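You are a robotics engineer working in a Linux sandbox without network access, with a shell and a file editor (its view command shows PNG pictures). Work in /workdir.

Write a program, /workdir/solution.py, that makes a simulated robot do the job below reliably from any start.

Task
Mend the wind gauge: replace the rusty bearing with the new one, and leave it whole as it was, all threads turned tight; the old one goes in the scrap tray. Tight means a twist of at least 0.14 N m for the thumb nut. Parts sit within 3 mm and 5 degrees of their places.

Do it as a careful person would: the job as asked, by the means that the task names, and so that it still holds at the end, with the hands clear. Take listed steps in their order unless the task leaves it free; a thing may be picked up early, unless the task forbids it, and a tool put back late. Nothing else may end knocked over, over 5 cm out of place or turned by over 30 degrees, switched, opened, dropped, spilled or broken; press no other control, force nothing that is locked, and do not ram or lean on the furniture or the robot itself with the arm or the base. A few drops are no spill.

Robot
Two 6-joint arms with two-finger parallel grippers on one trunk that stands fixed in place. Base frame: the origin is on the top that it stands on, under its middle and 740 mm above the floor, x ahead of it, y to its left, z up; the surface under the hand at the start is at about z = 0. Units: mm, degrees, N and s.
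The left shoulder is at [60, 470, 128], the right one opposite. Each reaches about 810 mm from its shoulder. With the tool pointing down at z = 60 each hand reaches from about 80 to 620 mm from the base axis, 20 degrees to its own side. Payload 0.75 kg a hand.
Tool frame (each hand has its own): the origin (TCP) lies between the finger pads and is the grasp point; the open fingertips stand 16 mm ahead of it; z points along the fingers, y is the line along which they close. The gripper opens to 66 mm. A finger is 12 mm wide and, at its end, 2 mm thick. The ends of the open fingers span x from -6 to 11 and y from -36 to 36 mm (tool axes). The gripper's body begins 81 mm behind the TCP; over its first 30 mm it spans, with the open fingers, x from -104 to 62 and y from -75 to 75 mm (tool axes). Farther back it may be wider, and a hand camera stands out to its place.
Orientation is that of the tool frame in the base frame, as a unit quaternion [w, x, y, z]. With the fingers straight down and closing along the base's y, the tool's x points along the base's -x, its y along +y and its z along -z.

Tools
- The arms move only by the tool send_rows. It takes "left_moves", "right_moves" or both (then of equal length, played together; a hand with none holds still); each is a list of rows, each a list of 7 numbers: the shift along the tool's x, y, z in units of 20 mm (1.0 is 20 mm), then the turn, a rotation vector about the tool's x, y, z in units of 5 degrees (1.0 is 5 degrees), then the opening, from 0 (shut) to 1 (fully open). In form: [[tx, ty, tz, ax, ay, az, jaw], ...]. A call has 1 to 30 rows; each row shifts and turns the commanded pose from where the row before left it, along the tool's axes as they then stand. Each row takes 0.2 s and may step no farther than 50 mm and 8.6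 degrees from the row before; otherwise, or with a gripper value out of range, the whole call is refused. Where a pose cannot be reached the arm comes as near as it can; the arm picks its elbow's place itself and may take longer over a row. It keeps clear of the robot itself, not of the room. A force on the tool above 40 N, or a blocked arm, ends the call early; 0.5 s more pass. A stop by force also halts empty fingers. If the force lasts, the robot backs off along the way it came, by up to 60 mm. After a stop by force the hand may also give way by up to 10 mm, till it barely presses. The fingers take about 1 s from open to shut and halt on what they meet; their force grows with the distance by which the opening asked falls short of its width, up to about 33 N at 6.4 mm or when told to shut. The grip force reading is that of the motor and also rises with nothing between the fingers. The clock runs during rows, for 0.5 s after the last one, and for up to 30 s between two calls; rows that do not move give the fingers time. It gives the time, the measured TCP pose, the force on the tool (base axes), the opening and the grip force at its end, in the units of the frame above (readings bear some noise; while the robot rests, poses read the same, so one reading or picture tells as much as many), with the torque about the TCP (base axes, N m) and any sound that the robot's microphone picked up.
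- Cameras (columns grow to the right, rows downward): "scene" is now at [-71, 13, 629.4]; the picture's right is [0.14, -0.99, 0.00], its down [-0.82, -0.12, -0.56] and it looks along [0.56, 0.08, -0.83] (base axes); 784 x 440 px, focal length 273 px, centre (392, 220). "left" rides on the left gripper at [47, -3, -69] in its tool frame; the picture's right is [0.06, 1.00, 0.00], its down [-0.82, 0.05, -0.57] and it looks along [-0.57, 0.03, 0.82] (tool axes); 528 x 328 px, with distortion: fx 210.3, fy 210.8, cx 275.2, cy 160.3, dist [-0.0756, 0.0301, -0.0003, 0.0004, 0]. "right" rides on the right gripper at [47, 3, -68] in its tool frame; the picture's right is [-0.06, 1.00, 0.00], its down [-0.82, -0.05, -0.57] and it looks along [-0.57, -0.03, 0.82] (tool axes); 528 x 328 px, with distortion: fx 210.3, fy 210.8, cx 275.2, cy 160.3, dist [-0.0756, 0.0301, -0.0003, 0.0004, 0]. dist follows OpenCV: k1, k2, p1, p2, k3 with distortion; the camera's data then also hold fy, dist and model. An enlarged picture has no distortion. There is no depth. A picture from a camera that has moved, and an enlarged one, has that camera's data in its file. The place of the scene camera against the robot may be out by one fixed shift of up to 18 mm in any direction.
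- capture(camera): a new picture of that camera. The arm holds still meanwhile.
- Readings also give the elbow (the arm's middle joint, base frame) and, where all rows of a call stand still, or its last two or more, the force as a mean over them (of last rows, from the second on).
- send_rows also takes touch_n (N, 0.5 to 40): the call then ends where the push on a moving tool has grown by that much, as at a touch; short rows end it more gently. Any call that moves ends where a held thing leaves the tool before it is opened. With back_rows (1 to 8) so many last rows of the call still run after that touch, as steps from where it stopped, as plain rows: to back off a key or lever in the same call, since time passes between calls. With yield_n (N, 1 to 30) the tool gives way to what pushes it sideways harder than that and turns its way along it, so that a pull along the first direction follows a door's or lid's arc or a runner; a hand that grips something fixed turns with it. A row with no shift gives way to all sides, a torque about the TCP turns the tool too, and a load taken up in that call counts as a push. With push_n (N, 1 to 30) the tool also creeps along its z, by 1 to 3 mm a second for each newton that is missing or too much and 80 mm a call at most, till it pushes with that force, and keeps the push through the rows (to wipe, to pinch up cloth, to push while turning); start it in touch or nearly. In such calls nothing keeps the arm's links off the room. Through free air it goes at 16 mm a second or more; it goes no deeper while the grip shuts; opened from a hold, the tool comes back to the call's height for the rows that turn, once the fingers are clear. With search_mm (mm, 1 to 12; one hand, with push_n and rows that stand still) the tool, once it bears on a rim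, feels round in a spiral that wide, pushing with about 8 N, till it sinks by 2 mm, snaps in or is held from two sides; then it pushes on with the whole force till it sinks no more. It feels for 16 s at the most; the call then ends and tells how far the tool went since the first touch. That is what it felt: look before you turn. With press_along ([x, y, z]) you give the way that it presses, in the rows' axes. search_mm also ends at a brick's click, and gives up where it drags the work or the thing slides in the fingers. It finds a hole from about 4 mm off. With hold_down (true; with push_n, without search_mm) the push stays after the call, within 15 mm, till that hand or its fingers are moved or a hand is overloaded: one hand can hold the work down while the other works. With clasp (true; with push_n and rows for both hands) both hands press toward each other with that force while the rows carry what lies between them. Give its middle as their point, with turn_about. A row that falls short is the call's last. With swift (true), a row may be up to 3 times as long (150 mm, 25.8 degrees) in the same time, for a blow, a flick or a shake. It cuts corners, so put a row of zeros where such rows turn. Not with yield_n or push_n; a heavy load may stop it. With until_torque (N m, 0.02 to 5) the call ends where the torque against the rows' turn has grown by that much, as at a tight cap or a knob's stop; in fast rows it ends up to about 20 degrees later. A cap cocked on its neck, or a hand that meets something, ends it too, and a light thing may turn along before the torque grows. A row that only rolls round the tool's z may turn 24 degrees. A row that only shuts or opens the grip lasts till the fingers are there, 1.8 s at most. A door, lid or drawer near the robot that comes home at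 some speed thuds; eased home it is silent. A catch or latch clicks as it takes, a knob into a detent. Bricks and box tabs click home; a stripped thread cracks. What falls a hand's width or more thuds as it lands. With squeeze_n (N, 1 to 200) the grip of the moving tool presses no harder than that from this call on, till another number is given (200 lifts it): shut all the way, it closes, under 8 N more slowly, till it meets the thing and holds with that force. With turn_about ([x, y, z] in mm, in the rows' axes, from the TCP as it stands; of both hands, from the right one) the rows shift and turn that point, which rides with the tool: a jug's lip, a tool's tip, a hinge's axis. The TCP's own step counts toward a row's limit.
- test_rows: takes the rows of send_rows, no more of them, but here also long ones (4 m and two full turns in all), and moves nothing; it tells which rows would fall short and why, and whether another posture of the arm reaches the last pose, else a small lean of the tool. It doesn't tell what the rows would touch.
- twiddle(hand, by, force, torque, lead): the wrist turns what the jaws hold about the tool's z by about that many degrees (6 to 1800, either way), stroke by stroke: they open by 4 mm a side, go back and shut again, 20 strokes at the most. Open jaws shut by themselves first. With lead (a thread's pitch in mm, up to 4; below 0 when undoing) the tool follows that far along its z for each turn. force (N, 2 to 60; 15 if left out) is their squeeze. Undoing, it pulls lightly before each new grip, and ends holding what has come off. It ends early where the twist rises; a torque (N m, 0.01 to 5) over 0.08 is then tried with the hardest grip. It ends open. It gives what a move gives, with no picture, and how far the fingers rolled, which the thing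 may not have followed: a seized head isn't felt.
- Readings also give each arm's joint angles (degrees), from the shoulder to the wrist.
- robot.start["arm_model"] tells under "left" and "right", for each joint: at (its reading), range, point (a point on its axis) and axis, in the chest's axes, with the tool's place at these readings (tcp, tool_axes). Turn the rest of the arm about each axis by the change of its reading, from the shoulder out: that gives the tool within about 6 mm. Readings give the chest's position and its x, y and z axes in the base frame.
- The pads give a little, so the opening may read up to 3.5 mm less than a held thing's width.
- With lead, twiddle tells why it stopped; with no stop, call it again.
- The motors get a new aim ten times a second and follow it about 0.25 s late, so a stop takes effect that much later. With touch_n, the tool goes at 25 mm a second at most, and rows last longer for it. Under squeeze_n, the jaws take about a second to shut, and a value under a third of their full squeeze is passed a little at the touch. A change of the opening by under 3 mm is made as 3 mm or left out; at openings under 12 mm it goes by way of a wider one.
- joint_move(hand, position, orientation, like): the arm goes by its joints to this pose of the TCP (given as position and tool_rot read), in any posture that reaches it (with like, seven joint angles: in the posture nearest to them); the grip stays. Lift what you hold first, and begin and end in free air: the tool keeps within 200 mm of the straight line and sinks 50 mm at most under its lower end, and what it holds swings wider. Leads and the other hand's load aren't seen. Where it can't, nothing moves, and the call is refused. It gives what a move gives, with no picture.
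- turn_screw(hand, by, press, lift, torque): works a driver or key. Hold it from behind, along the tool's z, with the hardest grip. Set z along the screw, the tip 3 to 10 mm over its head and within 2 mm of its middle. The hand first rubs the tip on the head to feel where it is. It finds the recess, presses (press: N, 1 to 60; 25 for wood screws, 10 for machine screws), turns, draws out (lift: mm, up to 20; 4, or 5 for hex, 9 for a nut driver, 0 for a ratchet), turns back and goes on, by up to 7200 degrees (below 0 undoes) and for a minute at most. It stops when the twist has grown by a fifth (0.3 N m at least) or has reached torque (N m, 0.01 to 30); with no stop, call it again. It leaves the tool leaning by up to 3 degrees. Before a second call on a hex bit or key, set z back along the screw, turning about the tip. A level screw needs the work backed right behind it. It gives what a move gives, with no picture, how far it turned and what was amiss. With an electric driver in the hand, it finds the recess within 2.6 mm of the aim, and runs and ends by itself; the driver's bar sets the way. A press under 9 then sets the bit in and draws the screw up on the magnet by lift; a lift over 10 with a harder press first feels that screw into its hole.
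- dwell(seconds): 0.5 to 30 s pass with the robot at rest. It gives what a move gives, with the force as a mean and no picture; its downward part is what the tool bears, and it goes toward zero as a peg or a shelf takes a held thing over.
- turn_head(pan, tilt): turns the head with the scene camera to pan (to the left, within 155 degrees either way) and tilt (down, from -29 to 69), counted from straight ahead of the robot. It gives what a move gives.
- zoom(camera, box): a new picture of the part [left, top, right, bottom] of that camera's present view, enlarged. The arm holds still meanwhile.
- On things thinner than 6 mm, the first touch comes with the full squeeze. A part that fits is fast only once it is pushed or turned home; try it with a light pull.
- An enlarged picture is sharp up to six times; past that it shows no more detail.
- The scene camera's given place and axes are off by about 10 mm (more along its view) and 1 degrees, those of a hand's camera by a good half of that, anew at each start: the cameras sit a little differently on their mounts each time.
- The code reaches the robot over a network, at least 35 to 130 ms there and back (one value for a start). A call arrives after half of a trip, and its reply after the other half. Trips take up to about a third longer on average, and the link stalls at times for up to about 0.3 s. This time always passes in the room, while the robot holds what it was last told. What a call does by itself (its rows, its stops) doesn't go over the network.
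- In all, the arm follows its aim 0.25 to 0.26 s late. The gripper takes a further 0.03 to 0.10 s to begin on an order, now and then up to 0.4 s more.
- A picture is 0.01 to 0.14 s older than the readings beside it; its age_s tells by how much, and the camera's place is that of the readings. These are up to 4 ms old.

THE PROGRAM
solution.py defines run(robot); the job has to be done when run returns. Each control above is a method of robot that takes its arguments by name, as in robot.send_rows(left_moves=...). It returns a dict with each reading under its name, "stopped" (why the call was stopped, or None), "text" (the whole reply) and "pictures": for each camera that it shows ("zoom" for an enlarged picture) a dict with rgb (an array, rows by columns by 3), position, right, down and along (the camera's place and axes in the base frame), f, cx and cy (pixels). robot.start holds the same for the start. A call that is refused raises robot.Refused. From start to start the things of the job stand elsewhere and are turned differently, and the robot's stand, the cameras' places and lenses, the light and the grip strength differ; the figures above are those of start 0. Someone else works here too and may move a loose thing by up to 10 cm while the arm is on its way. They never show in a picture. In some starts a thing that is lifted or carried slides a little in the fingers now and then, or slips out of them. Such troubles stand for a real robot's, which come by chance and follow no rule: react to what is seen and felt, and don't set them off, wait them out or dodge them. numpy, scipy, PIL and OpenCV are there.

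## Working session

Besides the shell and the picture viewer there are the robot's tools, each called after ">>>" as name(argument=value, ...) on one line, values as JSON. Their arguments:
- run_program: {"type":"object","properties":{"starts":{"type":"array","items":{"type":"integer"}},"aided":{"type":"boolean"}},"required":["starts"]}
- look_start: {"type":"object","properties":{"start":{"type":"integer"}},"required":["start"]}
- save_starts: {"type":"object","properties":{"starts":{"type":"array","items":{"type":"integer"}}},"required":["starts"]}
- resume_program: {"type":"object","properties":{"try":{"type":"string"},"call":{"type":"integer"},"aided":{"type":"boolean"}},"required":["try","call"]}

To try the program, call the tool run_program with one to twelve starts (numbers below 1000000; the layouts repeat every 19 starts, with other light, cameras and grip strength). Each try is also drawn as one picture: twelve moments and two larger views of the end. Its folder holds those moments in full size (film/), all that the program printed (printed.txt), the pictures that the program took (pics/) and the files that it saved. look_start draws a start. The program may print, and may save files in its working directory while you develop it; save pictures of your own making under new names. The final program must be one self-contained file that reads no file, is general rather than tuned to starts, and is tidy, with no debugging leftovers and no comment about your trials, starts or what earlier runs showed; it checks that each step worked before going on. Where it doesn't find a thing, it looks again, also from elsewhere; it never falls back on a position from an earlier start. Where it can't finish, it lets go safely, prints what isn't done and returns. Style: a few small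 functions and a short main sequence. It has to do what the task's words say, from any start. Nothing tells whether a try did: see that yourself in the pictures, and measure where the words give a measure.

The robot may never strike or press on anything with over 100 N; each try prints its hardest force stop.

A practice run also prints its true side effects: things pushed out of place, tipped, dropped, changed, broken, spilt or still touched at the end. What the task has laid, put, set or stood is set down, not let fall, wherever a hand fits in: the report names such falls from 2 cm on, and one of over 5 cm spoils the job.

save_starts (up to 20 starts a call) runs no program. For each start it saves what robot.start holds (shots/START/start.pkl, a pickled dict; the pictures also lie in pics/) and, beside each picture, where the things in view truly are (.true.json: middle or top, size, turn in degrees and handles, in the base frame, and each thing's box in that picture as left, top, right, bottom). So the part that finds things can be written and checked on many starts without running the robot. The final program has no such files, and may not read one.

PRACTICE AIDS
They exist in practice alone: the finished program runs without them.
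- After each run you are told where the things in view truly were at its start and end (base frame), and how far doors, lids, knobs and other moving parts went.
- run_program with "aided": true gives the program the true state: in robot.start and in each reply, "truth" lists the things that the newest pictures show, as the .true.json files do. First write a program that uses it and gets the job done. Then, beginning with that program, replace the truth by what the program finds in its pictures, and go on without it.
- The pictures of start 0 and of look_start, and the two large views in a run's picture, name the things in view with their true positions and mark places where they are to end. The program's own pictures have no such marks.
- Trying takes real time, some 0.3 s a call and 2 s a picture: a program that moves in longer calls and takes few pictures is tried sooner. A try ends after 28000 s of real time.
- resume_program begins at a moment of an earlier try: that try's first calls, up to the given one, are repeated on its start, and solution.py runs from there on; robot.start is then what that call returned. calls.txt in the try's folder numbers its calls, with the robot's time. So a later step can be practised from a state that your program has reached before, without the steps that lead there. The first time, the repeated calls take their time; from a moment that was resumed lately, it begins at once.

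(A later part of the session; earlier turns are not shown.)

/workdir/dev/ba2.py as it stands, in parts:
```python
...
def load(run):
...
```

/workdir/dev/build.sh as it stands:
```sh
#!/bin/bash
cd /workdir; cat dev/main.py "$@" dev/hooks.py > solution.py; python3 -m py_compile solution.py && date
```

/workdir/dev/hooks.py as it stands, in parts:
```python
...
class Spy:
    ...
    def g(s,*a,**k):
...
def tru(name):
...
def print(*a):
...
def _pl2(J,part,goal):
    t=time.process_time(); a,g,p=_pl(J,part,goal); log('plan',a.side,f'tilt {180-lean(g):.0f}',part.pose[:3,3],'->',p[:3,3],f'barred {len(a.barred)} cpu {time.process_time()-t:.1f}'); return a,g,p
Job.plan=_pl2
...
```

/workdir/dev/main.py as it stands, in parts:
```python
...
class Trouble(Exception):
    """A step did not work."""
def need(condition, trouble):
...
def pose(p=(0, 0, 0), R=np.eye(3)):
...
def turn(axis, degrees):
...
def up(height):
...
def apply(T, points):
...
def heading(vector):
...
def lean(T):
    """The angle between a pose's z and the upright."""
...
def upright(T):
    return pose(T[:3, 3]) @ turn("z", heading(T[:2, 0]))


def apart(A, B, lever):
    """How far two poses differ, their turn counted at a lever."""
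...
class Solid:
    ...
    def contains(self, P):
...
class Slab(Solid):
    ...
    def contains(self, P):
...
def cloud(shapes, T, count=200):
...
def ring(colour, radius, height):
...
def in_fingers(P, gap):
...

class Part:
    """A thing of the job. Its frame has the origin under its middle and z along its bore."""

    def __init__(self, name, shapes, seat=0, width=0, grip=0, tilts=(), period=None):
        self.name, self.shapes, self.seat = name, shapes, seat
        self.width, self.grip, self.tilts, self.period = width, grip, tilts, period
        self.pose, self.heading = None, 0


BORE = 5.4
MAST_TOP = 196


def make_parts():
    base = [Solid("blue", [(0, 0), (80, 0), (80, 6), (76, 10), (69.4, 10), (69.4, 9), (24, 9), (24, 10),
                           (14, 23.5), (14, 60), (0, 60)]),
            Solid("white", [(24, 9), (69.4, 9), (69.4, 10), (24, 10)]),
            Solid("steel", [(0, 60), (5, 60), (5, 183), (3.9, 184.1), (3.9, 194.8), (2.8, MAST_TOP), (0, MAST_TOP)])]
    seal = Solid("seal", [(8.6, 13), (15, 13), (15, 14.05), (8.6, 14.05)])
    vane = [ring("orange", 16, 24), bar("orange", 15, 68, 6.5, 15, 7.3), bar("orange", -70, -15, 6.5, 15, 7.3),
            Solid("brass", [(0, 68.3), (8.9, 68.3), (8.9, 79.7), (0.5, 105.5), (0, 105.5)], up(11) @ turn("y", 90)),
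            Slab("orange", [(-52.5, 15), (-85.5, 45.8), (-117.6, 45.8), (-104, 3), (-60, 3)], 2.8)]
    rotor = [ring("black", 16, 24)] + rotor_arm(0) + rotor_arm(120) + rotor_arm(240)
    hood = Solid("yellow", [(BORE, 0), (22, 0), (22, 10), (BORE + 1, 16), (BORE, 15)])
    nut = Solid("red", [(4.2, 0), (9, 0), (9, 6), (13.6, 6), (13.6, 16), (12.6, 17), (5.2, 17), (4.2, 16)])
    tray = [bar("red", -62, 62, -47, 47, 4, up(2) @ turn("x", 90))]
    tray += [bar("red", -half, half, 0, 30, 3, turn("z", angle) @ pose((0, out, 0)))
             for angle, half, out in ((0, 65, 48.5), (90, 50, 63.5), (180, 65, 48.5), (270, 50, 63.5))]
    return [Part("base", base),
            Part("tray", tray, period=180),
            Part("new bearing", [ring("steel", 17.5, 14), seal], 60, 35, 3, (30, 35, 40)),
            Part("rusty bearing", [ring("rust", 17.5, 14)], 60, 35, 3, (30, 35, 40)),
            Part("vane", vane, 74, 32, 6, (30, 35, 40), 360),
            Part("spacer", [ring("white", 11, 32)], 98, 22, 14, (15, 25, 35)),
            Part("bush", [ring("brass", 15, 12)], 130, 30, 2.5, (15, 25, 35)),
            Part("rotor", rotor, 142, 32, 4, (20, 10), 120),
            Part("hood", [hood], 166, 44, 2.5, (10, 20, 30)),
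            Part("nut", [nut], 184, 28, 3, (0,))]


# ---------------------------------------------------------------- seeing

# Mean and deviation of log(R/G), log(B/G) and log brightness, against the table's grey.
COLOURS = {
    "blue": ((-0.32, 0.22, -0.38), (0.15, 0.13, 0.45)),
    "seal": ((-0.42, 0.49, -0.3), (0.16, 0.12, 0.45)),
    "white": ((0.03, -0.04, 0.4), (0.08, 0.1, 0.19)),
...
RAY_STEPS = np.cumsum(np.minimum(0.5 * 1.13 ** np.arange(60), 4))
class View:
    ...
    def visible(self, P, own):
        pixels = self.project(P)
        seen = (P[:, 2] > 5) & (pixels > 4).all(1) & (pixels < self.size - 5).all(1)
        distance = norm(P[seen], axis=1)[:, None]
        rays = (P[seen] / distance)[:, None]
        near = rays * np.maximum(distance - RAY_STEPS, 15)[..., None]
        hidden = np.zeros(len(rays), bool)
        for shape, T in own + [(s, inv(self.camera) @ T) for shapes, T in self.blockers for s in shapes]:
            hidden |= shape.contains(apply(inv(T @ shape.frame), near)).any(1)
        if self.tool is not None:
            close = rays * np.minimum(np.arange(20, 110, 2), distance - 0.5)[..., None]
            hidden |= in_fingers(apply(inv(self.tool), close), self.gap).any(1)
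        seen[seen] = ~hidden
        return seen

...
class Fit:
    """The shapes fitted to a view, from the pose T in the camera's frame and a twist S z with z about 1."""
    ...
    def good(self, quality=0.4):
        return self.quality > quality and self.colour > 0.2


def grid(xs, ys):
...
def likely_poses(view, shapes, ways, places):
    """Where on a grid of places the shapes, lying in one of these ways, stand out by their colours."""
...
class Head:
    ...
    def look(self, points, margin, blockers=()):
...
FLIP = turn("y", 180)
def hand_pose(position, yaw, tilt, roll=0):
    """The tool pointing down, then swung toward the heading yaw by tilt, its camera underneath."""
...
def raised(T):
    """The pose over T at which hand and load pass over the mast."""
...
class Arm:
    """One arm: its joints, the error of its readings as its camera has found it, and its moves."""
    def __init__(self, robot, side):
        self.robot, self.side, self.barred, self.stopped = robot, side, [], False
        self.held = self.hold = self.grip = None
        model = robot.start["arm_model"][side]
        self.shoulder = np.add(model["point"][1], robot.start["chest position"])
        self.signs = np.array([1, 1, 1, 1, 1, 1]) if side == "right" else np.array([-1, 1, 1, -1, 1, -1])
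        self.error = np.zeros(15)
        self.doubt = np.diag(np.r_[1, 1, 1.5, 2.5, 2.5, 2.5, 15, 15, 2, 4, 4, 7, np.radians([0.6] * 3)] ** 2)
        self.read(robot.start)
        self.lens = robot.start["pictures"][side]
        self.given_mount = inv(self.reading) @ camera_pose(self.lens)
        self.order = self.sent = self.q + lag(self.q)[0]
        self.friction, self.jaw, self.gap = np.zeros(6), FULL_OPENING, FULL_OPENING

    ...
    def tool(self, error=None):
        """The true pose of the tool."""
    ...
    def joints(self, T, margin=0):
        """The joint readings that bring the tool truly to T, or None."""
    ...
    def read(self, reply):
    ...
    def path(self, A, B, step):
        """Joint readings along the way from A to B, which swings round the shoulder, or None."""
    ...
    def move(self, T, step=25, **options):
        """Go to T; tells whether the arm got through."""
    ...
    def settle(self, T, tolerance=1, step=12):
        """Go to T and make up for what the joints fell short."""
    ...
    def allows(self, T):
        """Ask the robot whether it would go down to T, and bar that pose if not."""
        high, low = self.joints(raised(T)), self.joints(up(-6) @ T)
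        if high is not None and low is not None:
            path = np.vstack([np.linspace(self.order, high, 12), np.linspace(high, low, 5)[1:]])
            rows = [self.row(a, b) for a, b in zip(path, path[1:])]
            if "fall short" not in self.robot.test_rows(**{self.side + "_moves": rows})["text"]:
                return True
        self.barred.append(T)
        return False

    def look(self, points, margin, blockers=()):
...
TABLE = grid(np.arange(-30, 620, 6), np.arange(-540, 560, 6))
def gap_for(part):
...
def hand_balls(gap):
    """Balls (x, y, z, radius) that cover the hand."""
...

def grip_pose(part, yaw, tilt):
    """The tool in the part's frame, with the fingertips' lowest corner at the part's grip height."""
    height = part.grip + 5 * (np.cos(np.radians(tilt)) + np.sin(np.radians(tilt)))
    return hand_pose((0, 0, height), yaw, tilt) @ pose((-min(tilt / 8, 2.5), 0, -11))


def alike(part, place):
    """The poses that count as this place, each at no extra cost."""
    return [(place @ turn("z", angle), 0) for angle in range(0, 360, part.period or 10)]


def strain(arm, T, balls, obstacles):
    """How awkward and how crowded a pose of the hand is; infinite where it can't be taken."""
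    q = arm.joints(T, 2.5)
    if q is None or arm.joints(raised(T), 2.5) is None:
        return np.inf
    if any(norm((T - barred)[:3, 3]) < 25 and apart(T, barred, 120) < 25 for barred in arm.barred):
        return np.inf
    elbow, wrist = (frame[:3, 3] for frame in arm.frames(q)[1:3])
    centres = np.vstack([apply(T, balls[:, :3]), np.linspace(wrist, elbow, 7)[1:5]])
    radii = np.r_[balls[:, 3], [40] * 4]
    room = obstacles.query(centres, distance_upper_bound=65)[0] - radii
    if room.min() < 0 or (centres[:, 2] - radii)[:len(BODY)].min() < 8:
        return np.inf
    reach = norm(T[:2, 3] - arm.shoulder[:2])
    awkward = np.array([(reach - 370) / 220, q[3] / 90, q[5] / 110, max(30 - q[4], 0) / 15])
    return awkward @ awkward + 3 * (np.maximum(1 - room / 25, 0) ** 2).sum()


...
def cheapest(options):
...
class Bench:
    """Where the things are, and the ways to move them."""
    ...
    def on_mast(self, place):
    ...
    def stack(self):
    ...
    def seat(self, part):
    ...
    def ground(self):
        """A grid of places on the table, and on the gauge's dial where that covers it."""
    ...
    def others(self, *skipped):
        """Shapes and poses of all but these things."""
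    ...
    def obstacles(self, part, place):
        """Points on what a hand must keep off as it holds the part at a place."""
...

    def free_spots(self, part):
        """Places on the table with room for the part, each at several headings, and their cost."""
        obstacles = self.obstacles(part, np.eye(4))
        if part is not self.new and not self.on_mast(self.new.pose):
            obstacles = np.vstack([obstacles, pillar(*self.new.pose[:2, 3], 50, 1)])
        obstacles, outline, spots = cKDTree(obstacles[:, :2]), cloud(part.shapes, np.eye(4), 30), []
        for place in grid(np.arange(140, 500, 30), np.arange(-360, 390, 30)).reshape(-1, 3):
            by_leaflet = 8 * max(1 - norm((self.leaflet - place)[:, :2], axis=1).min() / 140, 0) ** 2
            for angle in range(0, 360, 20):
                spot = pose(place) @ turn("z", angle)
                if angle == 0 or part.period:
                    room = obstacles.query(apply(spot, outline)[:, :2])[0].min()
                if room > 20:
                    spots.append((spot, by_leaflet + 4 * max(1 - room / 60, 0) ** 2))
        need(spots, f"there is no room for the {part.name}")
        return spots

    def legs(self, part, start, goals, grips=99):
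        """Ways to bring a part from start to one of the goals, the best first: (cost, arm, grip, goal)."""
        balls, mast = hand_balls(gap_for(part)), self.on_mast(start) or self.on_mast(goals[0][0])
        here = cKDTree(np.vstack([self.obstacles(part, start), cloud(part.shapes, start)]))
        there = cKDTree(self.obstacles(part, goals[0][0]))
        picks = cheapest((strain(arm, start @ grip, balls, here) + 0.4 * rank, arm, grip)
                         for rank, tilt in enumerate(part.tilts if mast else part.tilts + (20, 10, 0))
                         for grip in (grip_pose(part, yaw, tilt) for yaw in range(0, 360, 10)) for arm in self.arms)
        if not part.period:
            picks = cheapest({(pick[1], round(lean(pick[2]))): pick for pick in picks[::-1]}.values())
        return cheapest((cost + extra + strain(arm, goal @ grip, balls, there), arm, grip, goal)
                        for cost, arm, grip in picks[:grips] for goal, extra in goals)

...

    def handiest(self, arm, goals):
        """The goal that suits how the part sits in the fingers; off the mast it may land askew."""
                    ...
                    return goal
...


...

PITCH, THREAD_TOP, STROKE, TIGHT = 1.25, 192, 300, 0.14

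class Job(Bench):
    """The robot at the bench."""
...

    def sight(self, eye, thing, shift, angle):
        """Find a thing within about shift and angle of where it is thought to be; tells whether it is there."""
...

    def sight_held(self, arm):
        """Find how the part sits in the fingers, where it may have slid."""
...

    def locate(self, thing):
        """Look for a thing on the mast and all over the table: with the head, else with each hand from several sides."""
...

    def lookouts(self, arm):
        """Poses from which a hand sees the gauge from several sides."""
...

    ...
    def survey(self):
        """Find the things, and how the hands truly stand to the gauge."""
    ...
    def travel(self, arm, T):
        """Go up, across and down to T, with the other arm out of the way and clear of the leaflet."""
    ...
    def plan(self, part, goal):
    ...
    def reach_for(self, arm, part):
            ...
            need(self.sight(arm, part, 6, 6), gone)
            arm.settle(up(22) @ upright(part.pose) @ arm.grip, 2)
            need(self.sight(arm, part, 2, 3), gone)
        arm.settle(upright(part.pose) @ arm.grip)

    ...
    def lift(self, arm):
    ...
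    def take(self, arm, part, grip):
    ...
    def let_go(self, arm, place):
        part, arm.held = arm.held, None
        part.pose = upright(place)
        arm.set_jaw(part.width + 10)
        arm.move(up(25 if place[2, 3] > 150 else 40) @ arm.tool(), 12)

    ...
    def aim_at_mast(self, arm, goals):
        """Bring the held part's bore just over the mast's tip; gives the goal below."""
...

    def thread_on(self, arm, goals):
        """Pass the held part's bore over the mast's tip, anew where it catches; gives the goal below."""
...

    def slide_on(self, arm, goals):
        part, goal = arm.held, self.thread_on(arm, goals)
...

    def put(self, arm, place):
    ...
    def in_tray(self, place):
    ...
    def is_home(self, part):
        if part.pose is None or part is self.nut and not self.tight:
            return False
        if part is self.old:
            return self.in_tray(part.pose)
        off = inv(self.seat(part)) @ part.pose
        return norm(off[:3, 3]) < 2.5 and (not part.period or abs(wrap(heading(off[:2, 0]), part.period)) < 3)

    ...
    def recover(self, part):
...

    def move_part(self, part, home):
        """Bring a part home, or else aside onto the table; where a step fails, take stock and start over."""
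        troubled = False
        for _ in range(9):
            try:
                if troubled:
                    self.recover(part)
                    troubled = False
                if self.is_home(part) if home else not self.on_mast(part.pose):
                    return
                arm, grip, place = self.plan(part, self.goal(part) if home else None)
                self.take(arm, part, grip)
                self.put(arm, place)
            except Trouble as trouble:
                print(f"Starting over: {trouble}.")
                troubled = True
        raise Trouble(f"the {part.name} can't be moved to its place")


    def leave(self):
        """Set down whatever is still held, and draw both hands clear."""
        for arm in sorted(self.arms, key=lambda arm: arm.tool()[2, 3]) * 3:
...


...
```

```bash
cd /workdir; cat > dev/ed.py <<'EOF'
class Ed:
    def __init__(s,p='/workdir/dev/main.py'): s.p=p; s.s=open(p).read()
    def rep(s,a,b):
        assert s.s.count(a)==1,(s.s.count(a),a)
        s.s=s.s.replace(a,b)
    def between(s,a,b,new):
        assert s.s.count(a)==1,(s.s.count(a),a)
        i=s.s.index(a); j=s.s.index(b,i+1); s.s=s.s[:i]+new+s.s[j:]
    def save(s): open(s.p,'w').write(s.s)
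EOF
python3 - <<'EOF'
import sys; sys.path.insert(0,'dev')
from ed import Ed
e=Ed()
e.between('class Part:','BORE = 5.4','''class Part:
    """A thing of the job. Its frame has the origin under its middle and z along its bore."""

    def __init__(self, name, shapes, seat=0, width=0, grip=0, tilts=(), rests=(0,), period=None, yaws=range(0, 360, 10)):
        self.name, self.shapes, self.seat, self.rests, self.period = name, shapes, seat, rests, period
        self.width, self.grip, self.tilts, self.yaws = width, grip, tilts, yaws
        self.pose, self.heading = None, 0

    def rest(self, T):
        """By how much the part is tipped over once it has come to rest from T."""
        return min(self.rests, key=lambda rest: abs(rest - lean(T)))

    def lying(self, rest):
        """Its pose on the table, tipped over about its y."""
        (r, z), sine, cosine = self.shapes[0].profile.T, np.sin(np.radians(rest)), np.cos(np.radians(rest))
        return pose((-sine * z.mean(), 0, (r * sine - z * cosine).max())) @ turn("y", rest) if rest else np.eye(4)

    def tumbled(self):
        """The ways in which it may lie."""
        return [turn("z", angle) @ self.lying(rest) for rest in self.rests for angle in range(0, 360 if rest % 180 else 1, 45)]


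''')
e.between('''            Part("new bearing"''','''

# ---------------------------------------------------------------- seeing''','''            Part("new bearing", [ring("steel", 17.5, 14), seal], 60, 35, 3, (30, 35, 40), (0, 90)),
            Part("rusty bearing", [ring("rust", 17.5, 14)], 60, 35, 3, (30, 35, 40), (0, 90)),
            Part("vane", vane, 74, 32, 6, (30, 35, 40), period=360),
            Part("spacer", [ring("white", 11, 32)], 98, 22, 14, (15, 25, 35), (0, 90)),
            Part("bush", [ring("brass", 15, 12)], 130, 30, 2.5, (15, 25, 35), (0, 90)),
            Part("rotor", rotor, 142, 32, 4, (20, 10), period=120, yaws=[y for y in range(-10, 350, 10) if (y + 10) % 120 < 50]),
            Part("hood", [hood], 166, 44, 2.5, (10, 20, 30), (0, 90, 159, 180)),
            Part("nut", [nut], 184, 28, 3, (0,), (0, 52.5, 90, 180))]
''')
e.rep('"seal": ((-0.42, 0.49, -0.3), (0.16, 0.12, 0.45))','"seal": ((-0.38, 0.43, -0.3), (0.17, 0.15, 0.45))')
e.rep('''        near = rays * np.maximum(distance - RAY_STEPS, 15)[..., None]
        hidden = np.zeros(len(rays), bool)
        for shape, T in own + [(s, inv(self.camera) @ T) for shapes, T in self.blockers for s in shapes]:
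            hidden |= shape.contains(apply(inv(T @ shape.frame), near)).any(1)
        if self.tool is not None:
            close = rays * np.minimum(np.arange(20, 110, 2), distance - 0.5)[..., None]
            hidden |= in_fingers(apply(inv(self.tool), close), self.gap).any(1)
''','''        way = rays * np.maximum(distance - RAY_STEPS, 15)[..., None]
        hidden = np.zeros(len(rays), bool)
        if self.tool is not None:
            close = rays * np.minimum(np.arange(20, 110, 2), distance - 0.5)[..., None]
            hidden, way = in_fingers(apply(inv(self.tool), close), self.gap).any(1), np.hstack([way, close[:, ::2]])
        for shape, T in own + [(s, inv(self.camera) @ T) for shapes, T in self.blockers for s in shapes]:
            hidden |= shape.contains(apply(inv(T @ shape.frame), way)).any(1)
''')
e.rep('''        return self.quality > quality and self.colour > 0.2
''','''        return self.quality > quality and self.colour > (0.05 if self.quality > 0.65 else 0.2)
''')
e.rep("self.robot, self.side, self.barred, self.stopped = robot, side, [], False","self.robot, self.side, self.shunned, self.stopped = robot, side, [], False")
e.rep('''"""Ask the robot whether it would go down to T, and bar that pose if not."""''','''"""Ask the robot whether it would go down to T, and shun that pose if not."""''')
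e.rep("self.barred.append(T)","self.shunned.append((T, np.inf))")
e.between('def grip_pose(','def strain(','''def grip_pose(part, yaw, tilt):
    """The tool in the part's frame, with the fingertips kept off the face that the part stands on."""
    corner = 5 * (abs(np.cos(np.radians(tilt))) + abs(np.sin(np.radians(tilt))))
    height = part.grip + corner if abs(tilt) < 90 else part.shapes[0].profile[:, 1].max() - part.grip - corner
    return hand_pose((0, 0, height), yaw, tilt) @ pose((-min(abs(tilt) / 8, 2.5), 0, -11))


def grips_for(part, start, goal):
    """The grips that keep the hand over the table at both poses, and their cost."""
    if part.rest(start):
        grips = [grip_pose(part, yaw, tilt) for yaw in (0, 180) for tilt in range(-150, 151, 5)]
        return [(grip, 0) for grip in grips if max(lean(start @ grip @ FLIP), lean(goal @ grip @ FLIP)) < 53]
    tilts = part.tilts if max(start[2, 3], goal[2, 3]) > 30 else part.tilts + (20, 10, 0, 45, -20, 50, -35)
    return [(grip_pose(part, yaw, tilt), 0.4 * rank) for rank, tilt in enumerate(tilts) for yaw in part.yaws]


def alike(part, place):
    """The poses that count as this place, and their cost: a part with arms keeps its heading if it can."""
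    return [(pose(place[:3, 3]) @ turn("z", angle) @ pose(R=place[:3, :3]), 20 if angle and part.period else 0)
            for angle in range(0, 360, part.period or 10)]


''')
e.rep('''    if any(norm((T - barred)[:3, 3]) < 25 and apart(T, barred, 120) < 25 for barred in arm.barred):
        return np.inf
''','')
e.rep('''    return awkward @ awkward + 3 * (np.maximum(1 - room / 25, 0) ** 2).sum()
''','''    shunned = sum(cost for other, cost in arm.shunned if norm((T - other)[:3, 3]) < 25 and apart(T, other, 120) < 25)
    return awkward @ awkward + 3 * (np.maximum(1 - room / 25, 0) ** 2).sum() + shunned
''')
e.rep('''    def free_spots(self, part):''','''    def free_spots(self, part, rest=0):''')
e.rep("cloud(part.shapes, np.eye(4), 30), []","cloud(part.shapes, part.lying(rest), 30), []")
e.rep("spots.append((spot, by_leaflet","spots.append((spot @ part.lying(rest), by_leaflet")
e.between('    def legs(self','    def handiest(','''    def legs(self, part, start, goals):
        """Ways to bring a part from start to one of the goals, the best first: (cost, arm, grip, goal)."""
        balls, there = hand_balls(gap_for(part)), cKDTree(self.obstacles(part, goals[0][0]))
        here = cKDTree(np.vstack([self.obstacles(part, start), cloud(part.shapes, start)]))
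        picks = cheapest((strain(arm, start @ grip, balls, here) + extra, arm, grip)
                         for grip, extra in grips_for(part, start, goals[0][0]) for arm in self.arms)
        if not part.period and not part.rest(start):
            picks = cheapest({(pick[1], round(lean(pick[2]))): pick for pick in picks[::-1]}.values())
        for count in (99,) if len(goals) < 99 else (3, 12):
            legs = cheapest((cost + extra + strain(arm, goal @ grip, balls, there), arm, grip, goal)
                            for cost, arm, grip in picks[:count] for goal, extra in goals)
            if legs:
                break
        return legs

    def next_leg(self, part, goal):
        """The arm, the grip and the place for a part's next move: more upright, aside, to its goal or on the way there."""
        rest = part.rest(part.pose)
        if rest or goal is None:
            goals = self.free_spots(part, min(other for other in part.rests if other >= rest - 90))
        else:
            goals = alike(part, goal)
        legs = self.legs(part, part.pose, goals)
        if not legs:
            stops = {tuple(leg[3][:2, 2:].round().flat): leg for leg in self.legs(part, part.pose, self.free_spots(part, rest))[::-1]}
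            legs = next(([leg] for leg in cheapest(stops.values()) if self.legs(part, leg[3], goals)), [])
        need(legs, f"there is no way to move the {part.name}")
        return legs[0][1:]

''')
e.between('    def sight(self, eye','    def sight_held(','''    def spot(self, eye, thing, guesses, shift, angle):
        """How well a thing fits within about shift and angle of the best of these poses, and where."""
        hidden_by, found = self.others(thing), [(0, None)]
        if eye in self.arms and eye.held:
            hidden_by.append((eye.held.shapes, eye.tool() @ eye.hold))
        view = eye.look(np.vstack([cloud(thing.shapes, guess) for guess in guesses]), 8 + 2 * shift, hidden_by)
        for guess in guesses:
            S, axes = np.zeros((6, 4)), guess[:3, :3].T
            S[:3, :3], S[3:, 3] = axes * [shift, shift, min(shift, 2)], axes[:, 2] * np.radians(angle)
            fit = Fit(view, thing.shapes, inv(view.camera) @ guess, S)
            if fit.good():
                found.append((fit.quality, view.camera @ fit.pose))
        return max(found, key=lambda finding: finding[0])

    def sight(self, eye, thing, shift, angle):
        """Find a thing near where it is thought to be; tells whether it is there."""
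        quality, found = self.spot(eye, thing, [thing.pose], shift, angle)
        if quality:
            thing.pose = found
        return quality > 0

''')
e.between('    def locate(self','    def lookouts(','''    def scan(self, eye, thing):
        """The best fit of a thing to all that an eye sees, on the mast and on the table."""
        view, findings = eye.look(TABLE.reshape(-1, 3), 0), [(0, None)]
        ways = [turn("z", angle) for angle in range(0, thing.period or 1, 10)]
        if thing.seat and all(part.seat != thing.seat for part in self.stack()):
            heights = [thing.seat] if thing.period else sorted({thing.seat, SHOULDER, SHOULDER + 4, THREAD_TOP})
            for guess in likely_poses(view, thing.shapes, [up(z) @ way for z in heights for way in ways], self.base.pose[None, None, :3, 3]):
                findings.append(self.spot(eye, thing, [up(z - guess[2, 3]) @ guess for z in heights], 1.5, 8))
        places = likely_poses(view, thing.shapes, ways, self.ground())
        for place in [place for place in places if norm((place - self.base.pose)[:2, 3]) > 30][:5]:
            if max(quality for quality, _ in findings) < 0.6:
                findings.append(self.spot(eye, thing, [place @ way for way in thing.tumbled()], 6, 8 if thing.period else 20))
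        return max(findings, key=lambda finding: finding[0])[1]

    def locate(self, thing):
        """Look for a thing with the head, else with each hand from several sides."""
        thing.pose = None
        for eye, T in [(self.head, None)] + [(arm, T) for arm in self.arms for T in self.lookouts(arm)[:3]]:
            if T is not None:
                self.travel(eye, T)
            thing.pose = self.scan(eye, thing)
            if thing.pose is not None:
                return
        raise Trouble(f"the {thing.name} is nowhere to be seen")

''')
e.rep("BORE = 5.4\nMAST_TOP = 196","BORE, SHOULDER, THREAD_TOP, MAST_TOP = 5.4, 184, 192, 196")
e.rep("PITCH, THREAD_TOP, STROKE, TIGHT = 1.25, 192, 300, 0.14","PITCH, STROKE, TIGHT = 1.25, 300, 0.14")
e.rep("arm.settle(up(22) @ upright(part.pose) @ arm.grip, 2)","arm.settle(up(22) @ part.pose @ arm.grip, 2)")
e.rep("arm.settle(upright(part.pose) @ arm.grip)","arm.settle(part.pose @ arm.grip)")
e.rep("        part.pose = upright(place)\n","        part.pose = upright(place) @ turn(\"y\", part.rest(place))\n")
e.rep('''    return pose(T[:3, 3]) @ turn("z", heading(T[:2, 0]))''','''    return pose(T[:3, 3]) @ turn("z", heading(T[:2, 1]) - 90)''')
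e.between('    def thread_on(','    def slide_on(','''    def ease_down(self, arm, T):
        """Go down to T, circling a little where the held part catches; tells whether it passed."""
        for radius, angle in [(0, 0)] + [(radius, angle) for radius in (1.2, 2.2) for angle in range(0, 360, 72)]:
            if not arm.move(pose(radius * turn("z", angle)[:3, 0]) @ T, 25 if radius else 3, free=False):
                break
            if arm.tool()[2, 3] - T[2, 3] < 3.5:
                return True
        return False

    def thread_on(self, arm, goals):
        """Pass the held part's bore over the mast's tip and shoulder, anew where it sticks; gives the goal below."""
        for _ in range(3):
            goal = self.aim_at_mast(arm, goals)
            if all(self.ease_down(arm, up(z - 8 - arm.held.seat) @ goal @ inv(arm.hold)) for z in (MAST_TOP, SHOULDER)):
                return goal
            self.lift(arm)
        raise Trouble(f"the {arm.held.name} doesn't go on the mast")

''')
e.rep('''        if part.pose is None or part is self.nut and not self.tight:
            return False
        if part is self.old:
            return self.in_tray(part.pose)
''','''        if part.pose is None or part is self.nut and not self.tight:
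            return False
        if part is self.old:
            return self.in_tray(part.pose) and not part.rest(part.pose)
''')
e.between('    def move_part(','    def leave(','''    def move_part(self, part, home):
        """Bring a part home, or else aside onto the table; where a step fails, take stock and start over."""
        unsure, tried = False, []
        for _ in range(12):
            try:
                if unsure:
                    self.recover(part)
                if self.is_home(part) if home else not self.on_mast(part.pose) and not part.rest(part.pose):
                    return
                arm, grip, place = self.plan(part, self.goal(part) if home else None)
                unsure, tried = part.rest(part.pose) > 0, [(arm, part.pose @ grip), (arm, place @ grip)]
                self.take(arm, part, grip)
                self.put(arm, place)
            except Trouble as trouble:
                print(f"Starting over: {trouble}.")
                unsure = True
                for arm, T in tried:
                    arm.shunned.append((T, 0.7))
        raise Trouble(f"the {part.name} can't be moved to its place")

''')
e.save()
h=Ed('/workdir/dev/hooks.py'); h.rep("barred {len(a.barred)}","shunned {len(a.shunned)} rest {part.rest(part.pose)}->{part.rest(p)}"); h.save()
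EOF
dev/build.sh; cat dev/sim_plan.py | head -40; cat dev/tools.py
```

```text
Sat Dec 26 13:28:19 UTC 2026
import sys,pickle,time; sys.path.insert(0,'dev')
from main import *
np.set_printoptions(precision=0,suppress=True,linewidth=200)
L=pickle.load(open('dev/layouts.pkl','rb'))
def leafpts(c,yaw):
    u,v=np.meshgrid(np.arange(-210,211,15),np.arange(-96,97,8)); return apply(pose([*c[:2],0])@turn('z',yaw),np.c_[u.ravel(),v.ravel(),265*(1-np.abs(v.ravel())/96.)])
def mk(n):
    class R: pass
    r=R(); r.start=pickle.load(open(f'shots/{n}/start.pkl','rb')); J=Job(r); l=L[n]
    J.base.pose=pose([*l['G'],0])@turn('z',-90); J.tray.pose=pose([*l['tray'],0])@turn('z',-90)
    for p in J.stack: p.pose=J.seat(p)
    J.parts[0].pose=pose([*l['b'][:2],0])
    if l['leaf']: J.fixtures.append(leafpts(l['leaf']['centre'],l['leaf']['yaw']))
    return J
def show(J,p,goal):
    t=time.time(); a,g,to=J.plan(p,goal); T=p.pose@g; U=to@g
    print(f'  {p.name:13s} {a.side[0]} tilt {180-lean(g):.0f} rel {heading(-g[:2,0]):.0f} yaw {heading(-T[:2,0]):.0f}>{heading(-U[:2,0]):.0f} to',to[:3,3],'q',a.joints(T),a.joints(U),f'{time.time()-t:.1f}s'); p.pose=to
    if p in J.stack: J.stack.remove(p)
    if J.on_mast(to): J.stack.append(p)
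    return goal is None or norm((to-goal)[:3,3])<1
if __name__=='__main__':
  for n in map(int,sys.argv[1:]):
    J=mk(n); print(n,L[n]['G'],L[n]['b'])
    try:
        for p in J.parts[:1:-1]: show(J,p,None)
        while not show(J,J.parts[1],J.tray.pose@up(4)): pass
        for p in J.parts[:1]+J.parts[2:]:
            while not show(J,p,J.seat(p)): pass
    except Trouble as e: print('  TROUBLE',e)
import sys,pickle,os; sys.path.insert(0,'/workdir/dev')
import main
from main import *
np.set_printoptions(precision=2,suppress=True,linewidth=200)
def tw(A,B):
    x=twist_between(A,B); return np.r_[x[:3],np.degrees(x[3:])]
def mkview(F,blockers=()):
    rgb=cv2.imdecode(F['png'],1)
    return View(dict(rgb=rgb,f=F['f'],cx=F['centre'][0]+.5,cy=F['centre'][1]+.5),F['camera'],blockers,F['tool'],F['gap'])
def fits(run): return pickle.load(open(f'/workdir/runs/{run}/trace.pkl','rb'))['fits']
def refine(v,shapes,T,S):
    s=main.search; main.search=lambda v,sh,T,S:np.zeros(S.shape[1])
    try: return Fit(v,shapes,T,S)
    finally: main.search=s
def crop(v,shapes,T,pts=None,size=(520,400),gain=1.0,draw=True,pad=10):
    u=v.project(apply(T,pts) if pts is not None else cloud(shapes,T)); u=np.clip(u,0,v.size); lo,hi=u.min(0)-pad,u.max(0)+pad
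    k=min(size[0]/(hi-lo)[0],size[1]/(hi-lo)[1]); c=(lo+hi)/2; M=np.array([[k,0,size[0]/2-k*c[0]],[0,k,size[1]/2-k*c[1]]])
    im=cv2.warpAffine(np.clip(255*(v.rgb[:,:,::-1]/255.)**(1/gain),0,255).astype(np.uint8),M,size,flags=cv2.INTER_CUBIC)
    if draw:
        P,_=v.edges(shapes,T,8/k*1.0)
        for p in v.project(P)@M[:,:2].T+M[:,2]: cv2.circle(im,tuple(int(x) for x in np.rint(p*8)),7,(0,255,0),-1,cv2.LINE_AA,3)
    return im
def rectify(v,T,xr,zr,k=14,gain=1.):
    "picture on the upright plane through T's z axis that faces the camera"
    eye=inv(T)[:3,3]; a=np.array([-eye[1],eye[0],0])/norm(eye[:2])
    x,z=np.meshgrid(np.arange(*xr,1/k),np.arange(zr[1],zr[0],-1/k))
    im=cv2.remap(v.rgb[:,:,::-1].copy(),v.project(apply(T,x[...,None]*a+z[...,None]*[0,0,1])).astype(np.float32),None,cv2.INTER_CUBIC)
    im=(255*(im/255.)**(1/gain)).astype(np.uint8)
    for zz in range(int(zr[0]),int(zr[1]),2): y=int((zr[1]-zz)*k); cv2.line(im,(0,y),(12,y),(0,255,0)); cv2.putText(im,str(zz),(14,y+4),0,0.35,(0,255,0))
    for xx in range(int(xr[0]),int(xr[1])): y=int((xx-xr[0])*k); cv2.line(im,(y,0),(y,12 if xx%5==0 else 5),(0,255,0))
    return im
```

```bash
cd /workdir; nproc; cat > dev/sim_plan.py <<'EOF'
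import sys,pickle,time,os; os.environ['OMP_NUM_THREADS']='1'; sys.path.insert(0,'/workdir/dev')
from main import *
np.set_printoptions(precision=0,suppress=True,linewidth=200)
L=pickle.load(open('/workdir/dev/layouts.pkl','rb'))
def leafpts(c,yaw):
    u,v=grid(np.linspace(-230,230,30),np.arange(-104,105,8)).reshape(-1,3).T[:2]; return apply(pose([*c[:2],0])@turn('z',yaw),np.c_[u,v,287-2.76*np.abs(v)])
def mk(n):
    class R: pass
    r=R(); r.start=pickle.load(open(f'/workdir/shots/{n}/start.pkl','rb')); J=Bench([Arm(r,s) for s in('left','right')]); l=L[n]
    J.base.pose=pose([*l['G'],0])@turn('z',-90); J.tray.pose=pose([*l['tray'],0])@turn('z',-90)
    for p in J.parts[1:]: p.pose=J.seat(p)
    J.new.pose=pose([*l['b'][:2],0])
    lf=l['leaf'] or dict(centre=[480,500],yaw=-85); J.leaflet=leafpts(lf['centre'],lf['yaw'])
    return J
def show(J,p,goal,quiet=False):
    t=time.time(); a,g,to=J.next_leg(p,goal); T=p.pose@g; U=to@g
    if not quiet: print(f'  {p.name:13s} {a.side[0]} tilt {180-lean(g):.0f} rest {p.rest(p.pose)}>{p.rest(to)} rel {heading(-g[:2,0]):.0f} to',to[:3,3],'q',a.joints(T),a.joints(U),f'{time.time()-t:.1f}s')
    p.pose=to
    return (not p.rest(to) if goal is None else norm((to-goal)[:3,3])<1),a,g
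def strip(J,quiet=False):
    for p in J.parts[:1:-1]: show(J,p,None,quiet)
    while not show(J,J.old,J.tray.pose@up(4),quiet)[0]: pass
if __name__=='__main__':
  for n in map(int,sys.argv[1:]):
    J=mk(n); print(n,L[n]['G'],L[n]['b'])
    try:
        strip(J)
        for p in J.parts[:1]+J.parts[2:]:
            while not show(J,p,J.seat(p))[0]: pass
    except Trouble as e: print('  TROUBLE',e)
EOF
python3 dev/sim_plan.py 0; python3 dev/sim_plan.py $(seq 1 18) | grep -c -v "^ "; cat > dev/cover.py <<'EOF'
from sim_plan import *
for n in map(int,sys.argv[1:]):
    J=mk(n); strip(J,True); b=np.array(L[n]['b'][:2]); print(n,b)
    for dx in range(100,-101,-25):
        s=''
        for dy in range(100,-101,-25):
            if np.hypot(dx,dy)>104: s+='   '; continue
            J.new.pose=pose([*(b+[dx,dy]),0])
            ob=cKDTree(J.obstacles(J.new,np.eye(4))); 
            if ob.query(J.new.pose[:3,3]+[0,0,7])[0]<20 or norm(J.new.pose[:2,3]-[60,470])<112 or norm((J.new.pose-J.base.pose)[:2,3])<95: s+='  #'; continue
            try: ok,a,g=show(J,J.new,J.seat(J.new),True); s+='  .' if ok else f'{180-lean(g):3.0f}'
            except Trouble: s+='  X'
        print(s)
EOF
cd dev; time (python3 cover.py 0 5 7 3 > c1.txt & python3 cover.py 2 13 10 6 > c2.txt; wait); paste c1.txt c2.txt
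```

```text
2
0 [276. 160.] [34.0, 307.0, 7.0]
  nut           l tilt 0 rest 0>0 rel 40 to [200.  30.   0.] q [-55.   4.  90.   0.  86.  -5.] [-72.  29.  89.  -0.  62.   8.] 0.6s
  hood          l tilt 10 rest 0>0 rel 60 to [290. 360.   0.] q [-58.  -2. 101.   5.  72. -29.] [-26.  -9. 145.   2.  34.  -8.] 1.3s
  rotor         l tilt 10 rest 0>0 rel 10 to [410.  60.   0.] q [-53.  -1. 104.  -5.  68.  29.] [-51.  37.  75.   4.  58. -23.] 1.7s
  bush          l tilt 15 rest 0>0 rel 50 to [140. 210.   0.] q [-58.  -4. 111.   5.  59. -20.] [-69.  -8. 145. -11.  29.  30.] 1.0s
  spacer        l tilt 15 rest 0>0 rel 40 to [140.  90.   0.] q [-56.  -3. 114.   2.  54.  -7.] [-72.  11. 117. -16.  42.  59.] 1.0s
  vane          l tilt 30 rest 0>0 rel 40 to [200. -30.   0.] q [-57.  -7. 130.   8.  28. -13.] [-68.  26. 100. -30.  32.  54.] 1.6s
  rusty bearing r tilt 40 rest 0>0 rel 160 to [ 226. -170.    4.] q [71. 42. 64. -2. 35.  2.] [  45.   28.  102.   27.   82. -146.] 0.1s
  new bearing   l tilt 35 rest 0>0 rel 150 to [276. 160.  60.] q [-71.   0. 144. -24.  66. 155.] [-62.  -5. 134.  35.  22. -51.] 0.1s
  vane          l tilt 30 rest 0>0 rel 40 to [276. 160.  74.] q [-68.  26. 100. -30.  32.  54.] [-57.  -7. 130.   8.  28. -13.] 0.1s
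  spacer        l tilt 15 rest 0>0 rel 40 to [276. 160.  98.] q [-72.  11. 117. -16.  42.  59.] [-54.  -3. 114.  -2.  54.   7.] 0.1s
  bush          l tilt 15 rest 0>0 rel 50 to [276. 160. 130.] q [-69.  -8. 145. -11.  29.  30.] [-58.  -4. 111.   5.  59. -20.] 0.1s
  rotor         l tilt 10 rest 0>0 rel 10 to [276. 160. 142.] q [-51.  37.  75.   4.  58. -23.] [-53.  -1. 104.  -5.  68.  29.] 0.0s
  hood          l tilt 10 rest 0>0 rel 60 to [276. 160. 166.] q [-26.  -9. 145.   2.  34.  -8.] [-58.  -1. 100.   6.  73. -40.] 0.1s
  nut           l tilt 0 rest 0>0 rel 40 to [276. 160. 184.] q [-72.  29.  89.  -0.  62.   8.] [-55.   4.  90.  -0.  86.   5.] 0.0s
18
0 [ 34. 307.]	2 [ 75. 272.]
           .  .  .         	           .  .  .         
        #  .  .  .  .      	        #  .  .  .  #      
     #  #  .  .  .  .  .   	    20  .  .  .  .  .  .   
  #  #  # 35  .  .  .  .  .	  #  .  .  .  .  .  .  .  .
  #  #  #  X  .  .  .  .  .	  #  #  .  .  .  .  .  .  .
  #  #  #  X  .  .  .  .  .	  #  #  .  .  .  .  .  .  .
     #  X 45  .  . 45 45   	     # 35  .  .  .  .  .   
        X 50 45 50 50      	        .  .  .  .  .      
           X  X  X         	           . 45 45         
5 [ 57. 278.]	13 [165. 363.]
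           .  .  .         	           #  #  #         
        .  .  .  .  .      	        .  .  .  .  .      
     #  .  .  .  .  .  .   	     .  .  .  .  .  .  .   
  #  #  .  .  .  .  .  .  .	  #  .  .  .  .  .  .  .  .
  #  #  .  .  .  .  .  .  .	  #  #  #  .  .  .  .  .  .
  #  #  X  .  .  .  .  .  .	  #  #  #  # 20  .  .  .  .
     #  X  .  .  .  .  .   	     #  #  #  #  .  .  .   
        .  .  . 45 45      	        #  #  # 20  .      
          50 50  X         	           #  # 35         
7 [169. 380.]	10 [294. 202.]
           .  .  .         	           .  .  .         
        .  .  .  .  .      	        .  .  .  .  .      
     .  .  .  .  .  .  .   	     .  .  .  .  .  .  .   
  .  .  .  .  .  .  .  .  .	  #  .  .  .  .  .  .  .  .
  #  #  #  #  .  .  .  .  .	  .  .  .  .  .  .  .  #  #
  #  #  #  #  #  .  .  .  .	  .  .  .  .  .  .  .  #  #
     #  #  #  #  #  .  .   	     .  .  .  .  .  #  #   
        #  #  #  #  .      	        .  .  .  .  #      
           #  #  #         	           .  .  .         
3 [196. 348.]	6 [394. 121.]
           #  #  #         	           .  .  #         
        .  .  .  .  .      	        .  .  .  .  #      
     .  .  .  .  .  .  .   	     .  .  .  .  .  .  #   
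  .  .  .  .  .  .  .  .  .	  #  #  .  .  .  .  .  .  .
  .  .  .  .  .  .  .  .  .	  .  .  .  .  .  .  .  .  .
  #  #  .  .  .  .  .  .  #	  .  .  .  .  .  .  .  .  .
     #  # 20  .  .  .  .   	     .  .  .  .  .  .  #   
        #  #  .  .  .      	        #  #  .  .  #      
           #  #  .         	           #  #  #         
real	0m47.242s
user	1m31.141s
sys	0m0.088s
```

```bash
cd /workdir; sed -i 's/    if part.rest(start):$/    if part.rest(start) or part.rest(goal):/; s/if not part.period and not part.rest(start):/if not (part.period or part.rest(start) or part.rest(goals[0][0])):/' dev/main.py; cat > dev/t_tip.py <<'EOF'
from sim_plan import *
rng=np.random.default_rng(int(sys.argv[1]))
for it in range(14):
    n=rng.integers(19); J=mk(n); strip(J,True); p=J.parts[rng.choice([3,3,4,6,6,7,7])]; rest=rng.choice(p.rests[1:])
    p.pose=pose(p.pose[:3,3]+np.r_[rng.normal(0,20,2),0])@turn('z',rng.uniform(0,360))@p.lying(rest); s=f'{n} {p.name} {p.pose[:2,3]} {rest}:'; t=time.time()
    try:
        for k in range(6):
            T=p.pose; ok,a,g=show(J,p,None,True); s+=f' {a.side[0]}({lean(T@g@FLIP):.0f},{lean(p.pose@g@FLIP):.0f})>{p.rest(p.pose)}'+('' if a.path(raised(T@g),raised(p.pose@g),25) else ' nopath')
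            if ok: break
    except Trouble as e: s+=' TROUBLE'
    print(s,f'{time.time()-t:.0f}s',flush=True)
EOF
cd dev; python3 t_tip.py 1 > c1.txt & cd /workdir/dev; python3 t_tip.py 2 > c2.txt; wait; cat c1.txt c2.txt
```

```text
8 hood [207. 244.] 180: l(45,45)>90 l(45,45)>0 1s
18 nut [259. 315.] 90.0: l(30,30)>90 l(45,45)>0 3s
1 spacer [328. 147.] 90: l(45,45)>0 1s
8 nut [158. 206.] 52.5: l(3,50)>0 1s
5 nut [376. 143.] 52.5: l(13,40)>0 1s
9 hood [ 124. -156.] 90: r(35,35)>90 r(45,45)>0 2s
18 nut [258. 299.] 52.5: l(32,20)>0 1s
8 hood [238. 282.] 159: l(24,45)>90 l(45,45)>0 1s
14 nut [143. 131.] 90.0: l(35,35)>90 nopath l(40,50)>0 3s
14 nut [176. 102.] 52.5: l(27,27)>52.5 l(13,40)>0 4s
11 hood [469. 113.] 159: TROUBLE 0s
1 hood [124. 225.] 180: l(40,50)>90 l(35,35)>90 l(45,45)>0 3s
14 hood [203. 234.] 90: l(30,30)>90 r(45,45)>0 nopath 3s
5 hood [172. 218.] 159: l(19,50)>90 l(35,35)>90 l(45,45)>0 2s
15 spacer [206. 253.] 90: l(45,45)>0 1s
6 hood [313.  45.] 180: l(40,50)>90 nopath l(20,20)>90 nopath r(50,40)>0 4s
13 spacer [174.  77.] 90: l(10,10)>90 l(40,50)>0 3s
12 hood [149. 208.] 180: l(40,50)>90 l(30,30)>90 l(40,50)>0 3s
16 hood [ 395. -313.] 159: r(19,50)>90 r(45,45)>0 2s
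7 hood [148. 190.] 180: l(30,30)>180 l(40,50)>90 l(35,35)>90 l(40,50)>0 4s
4 hood [405. 117.] 159: l(29,40)>90 l(45,45)>0 2s
13 hood [312. 374.] 180: l(45,45)>90 r(50,40)>0 nopath 2s
8 bush [133.  82.] 90: r(40,50)>0 1s
4 hood [479. 135.] 159: l(39,30)>90 l(15,15)>90 l(45,45)>0 4s
16 spacer [186. 130.] 90: l(40,50)>0 1s
13 spacer [178. 106.] 90: l(10,10)>90 l(40,50)>0 3s
1 spacer [329. 154.] 90: l(5,5)>90 r(50,40)>0 2s
17 nut [262. 345.] 90.0: l(45,45)>0 1s
```

```bash
cd /workdir; cat > dev/p3.py <<'EOF'

_full=run
def run(robot):
    if abs(robot.start['left_joint angles'][0]-PROBE_Q)>0.3: return _full(robot)
    J=Job(robot); J.survey(); P={p.name:p for p in J.parts}
    for p in J.parts[:2:-1]: J.move_part(p,False)
    for name,rests in (('spacer',[90]),('hood',[90,180]),('nut',[90,180]),('nut',[52.5])):
        p=P[name]
        for rest in rests:
            for k in range(3):
                legs=J.legs(p,p.pose,J.free_spots(p,rest))
                if legs: break
                _,arm,grip,place=next(l for l in J.legs(p,p.pose,J.free_spots(p,p.rest(p.pose)))[::37] if J.legs(p,l[3],J.free_spots(p,rest)[::7]))
                J.take(arm,p,grip); J.put(arm,place)
            _,arm,grip,place=legs[0]
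            try: J.take(arm,p,grip); J.put(arm,place)
            except Trouble as t: print('tip trouble',t)
            J.recover(p); print('tipped',name,rest,'seen',p.rest(p.pose),'truth',tru(name))
        J.move_part(p,False); print('righted',name,p.rest(p.pose),'truth',tru(name))
    J.leave()
EOF
python3 - <<'EOF'
import pickle
for n in (0,4,7,9): print(n,pickle.load(open(f'/workdir/shots/{n}/start.pkl','rb'))['left_joint angles'])
for r in ('018_start19','018_start26','018_start28','017_start23'): print(r,pickle.load(open(f'/workdir/runs/{r}/trace.pkl','rb'))['start']['left_joint angles'])
EOF
```

```text
0 [2.1, -15.7, 0.0, 82.6, -0.1, 114.1, 2.2]
4 [36.6, -5.0, 0.0, 71.9, 0.1, 114.2, 36.6]
7 [49.0, 3.1, 0.0, 62.3, 0.1, 115.8, 48.9]
9 [0.3, -17.8, 0.0, 86.0, -0.1, 112.7, 0.3]
018_start19 [35.1, -19.9, 0.0, 77.7, 0.0, 123.1, 35.2]
018_start26 [36.9, -1.2, 0.0, 63.0, 0.0, 119.3, 36.9]
018_start28 [0.3, -17.7, 0.0, 85.8, -0.1, 112.9, 0.3]
017_start23 [48.7, -2.2, 0.0, 68.7, 0.2, 114.6, 48.7]
```

```bash
cd /workdir; python3 - <<'EOF'
s=open('dev/p3.py').read()
s=s.replace("if abs(robot.start['left_joint angles'][0]-PROBE_Q)>0.3: return _full(robot)","if abs(robot.start['left_joint angles'][0]-48.7)>0.3: return _full(robot)")
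open('dev/p3.py','w').write(s)
EOF
dev/build.sh dev/p3.py
```

```text
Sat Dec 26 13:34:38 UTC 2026
```

>>> run_program(starts=[23,19], aided=true)

```text
start 23: the program ran to its end; ended at 1782 s after 833 calls; force stops 0; side effects: none; picture: runs/019_start23/film.png
truly, at the start (base frame, mm): new bearing middle [185.0, 314.0, 7.0], turned -170.0 degrees; wind vane middle [276.0, 116.0, 97.0], turned -90.0 degrees; long spacer middle [276.0, 110.0, 114.0], turned -90.0 degrees; brass bush middle [276.0, 110.0, 136.0], turned -90.0 degrees; cup rotor middle [274.0, 95.0, 162.0], turned -90.0 degrees; rain hood middle [276.0, 110.0, 174.0], turned -90.0 degrees; thumb nut middle [276.0, 110.0, 192.0], turned -90.0 degrees; rusty bearing middle [276.0, 110.0, 67.0], turned -90.0 degrees; scrap tray top [226.0, -220.0, 4.0], turned -90.0 degrees; scrap tray middle [226.0, -220.0, 15.0], turned -90.0 degrees; leaflet middle [478.0, 513.0, 133.0], turned -87.0 degrees
truly, at the end (base frame, mm): new bearing middle [185.0, 314.0, 7.0], turned -170.0 degrees; wind vane middle [276.0, 116.0, 97.0], turned -90.0 degrees; long spacer middle [476.0, -179.0, 10.0], turned 90.0 degrees; brass bush middle [416.0, 60.0, 6.0], turned -101.0 degrees; cup rotor middle [271.0, 258.0, 20.0], turned -39.0 degrees; rain hood middle [476.0, -176.0, 28.0], turned 112.0 degrees; thumb nut middle [445.0, 151.0, 9.0], turned 7.0 degrees; rusty bearing middle [276.0, 110.0, 67.0], turned -90.0 degrees; scrap tray top [226.0, -220.0, 4.0], turned -90.0 degrees; leaflet middle [478.0, 513.0, 133.0], turned -87.0 degrees; scrap tray middle [226.0, -220.0, 15.0], turned -90.0 degrees
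[515s] tipped spacer 90 seen 90 truth ([474.0, -179.0, 10.0], 91.0, 90)
[552s] Starting over: the spacer isn't where it was.
[690s] Starting over: the spacer isn't where it was.
[804s] Starting over: there is no way to move the spacer.
[917s] Starting over: the spacer isn't where it was.
[1033s] righted spacer 0 truth ([474.0, -179.0, 10.0], 91.0, 90)
[1156s] tipped hood 90 seen 90 truth ([349.0, -326.0, 20.0], -10.0, 90)
[1213s] tip trouble the hood doesn't go down
[1229s] tipped hood 180 seen 90 truth ([476.0, -176.0, 28.0], 112.0, 180)
[1229s] Starting over: there is no way to move the hood.
[1305s] Starting over: the hood isn't where it was.
[1365s] Starting over: the hood isn't where it was.
[1380s] Starting over: there is no way to move the hood.
[1380s] Starting over: there is no way to move the hood.
[1494s] Starting over: the hood isn't where it was.
[1505s] Starting over: there is no way to move the hood.
[1585s] Starting over: the hood isn't where it was.
[1643s] Starting over: the hood isn't where it was.
[1703s] Starting over: the hood isn't where it was.
[1718s] Starting over: there is no way to move the hood.
[1718s] Starting over: there is no way to move the hood.
[1718s] line 1438, in run
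    try: _run(Spy(robot))
         ~~~~^^^^^^^^^^^^
  File "solution.py", line 1341, in run
    J.move_part(p,False); print('righted',name,p.rest(p.pose),'truth',tru(name))
    ~~~~~~~~~~~^^^^^^^^^
  File "solution.py", line 1424, in _mp2
    save_state(J); log('====',part.name,'home' if home else 'aside'); _mp(J,part,home)
                                                                      ~~~^^^^^^^^^^^^^
  File "solution.py", line 1298, in move_part
    raise Trouble(f"the {part.name} can't be moved to its place")
<run_path>.Trouble: the hood can't be moved to its place

start 19: the program ran to its end; ended at 895 s after 590 calls; force stops 0; side effects: none; picture: runs/019_start19/film.png
truly, at the start (base frame, mm): new bearing middle [34.0, 307.0, 7.0], turned 136.0 degrees; wind vane middle [276.0, 166.0, 97.0], turned -90.0 degrees; long spacer middle [276.0, 160.0, 114.0], turned -90.0 degrees; brass bush middle [276.0, 160.0, 136.0], turned -90.0 degrees; cup rotor middle [274.0, 145.0, 162.0], turned -90.0 degrees; rain hood middle [276.0, 160.0, 174.0], turned -90.0 degrees; thumb nut middle [276.0, 160.0, 192.0], turned -90.0 degrees; rusty bearing middle [276.0, 160.0, 67.0], turned -90.0 degrees; scrap tray top [226.0, -170.0, 4.0], turned -90.0 degrees; leaflet middle [520.0, 423.0, 133.0], turned -75.0 degrees; scrap tray middle [226.0, -170.0, 15.0], turned -90.0 degrees
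truly, at the end (base frame, mm): new bearing middle [276.0, 160.0, 67.0], turned -101.0 degrees; wind vane middle [276.0, 166.0, 97.0], turned -89.0 degrees; long spacer middle [276.0, 160.0, 114.0], turned -73.0 degrees; brass bush middle [276.0, 160.0, 136.0], turned -118.0 degrees; cup rotor middle [274.0, 145.0, 162.0], turned -90.0 degrees; rain hood middle [277.0, 160.0, 174.0], turned -125.0 degrees; thumb nut middle [276.0, 160.0, 192.0], turned 150.0 degrees; rusty bearing middle [234.0, -170.0, 11.0], turned 22.0 degrees; scrap tray top [226.0, -170.0, 4.0], turned -90.0 degrees; leaflet middle [520.0, 423.0, 133.0], turned -75.0 degrees
[886s] The wind gauge is mended.
```

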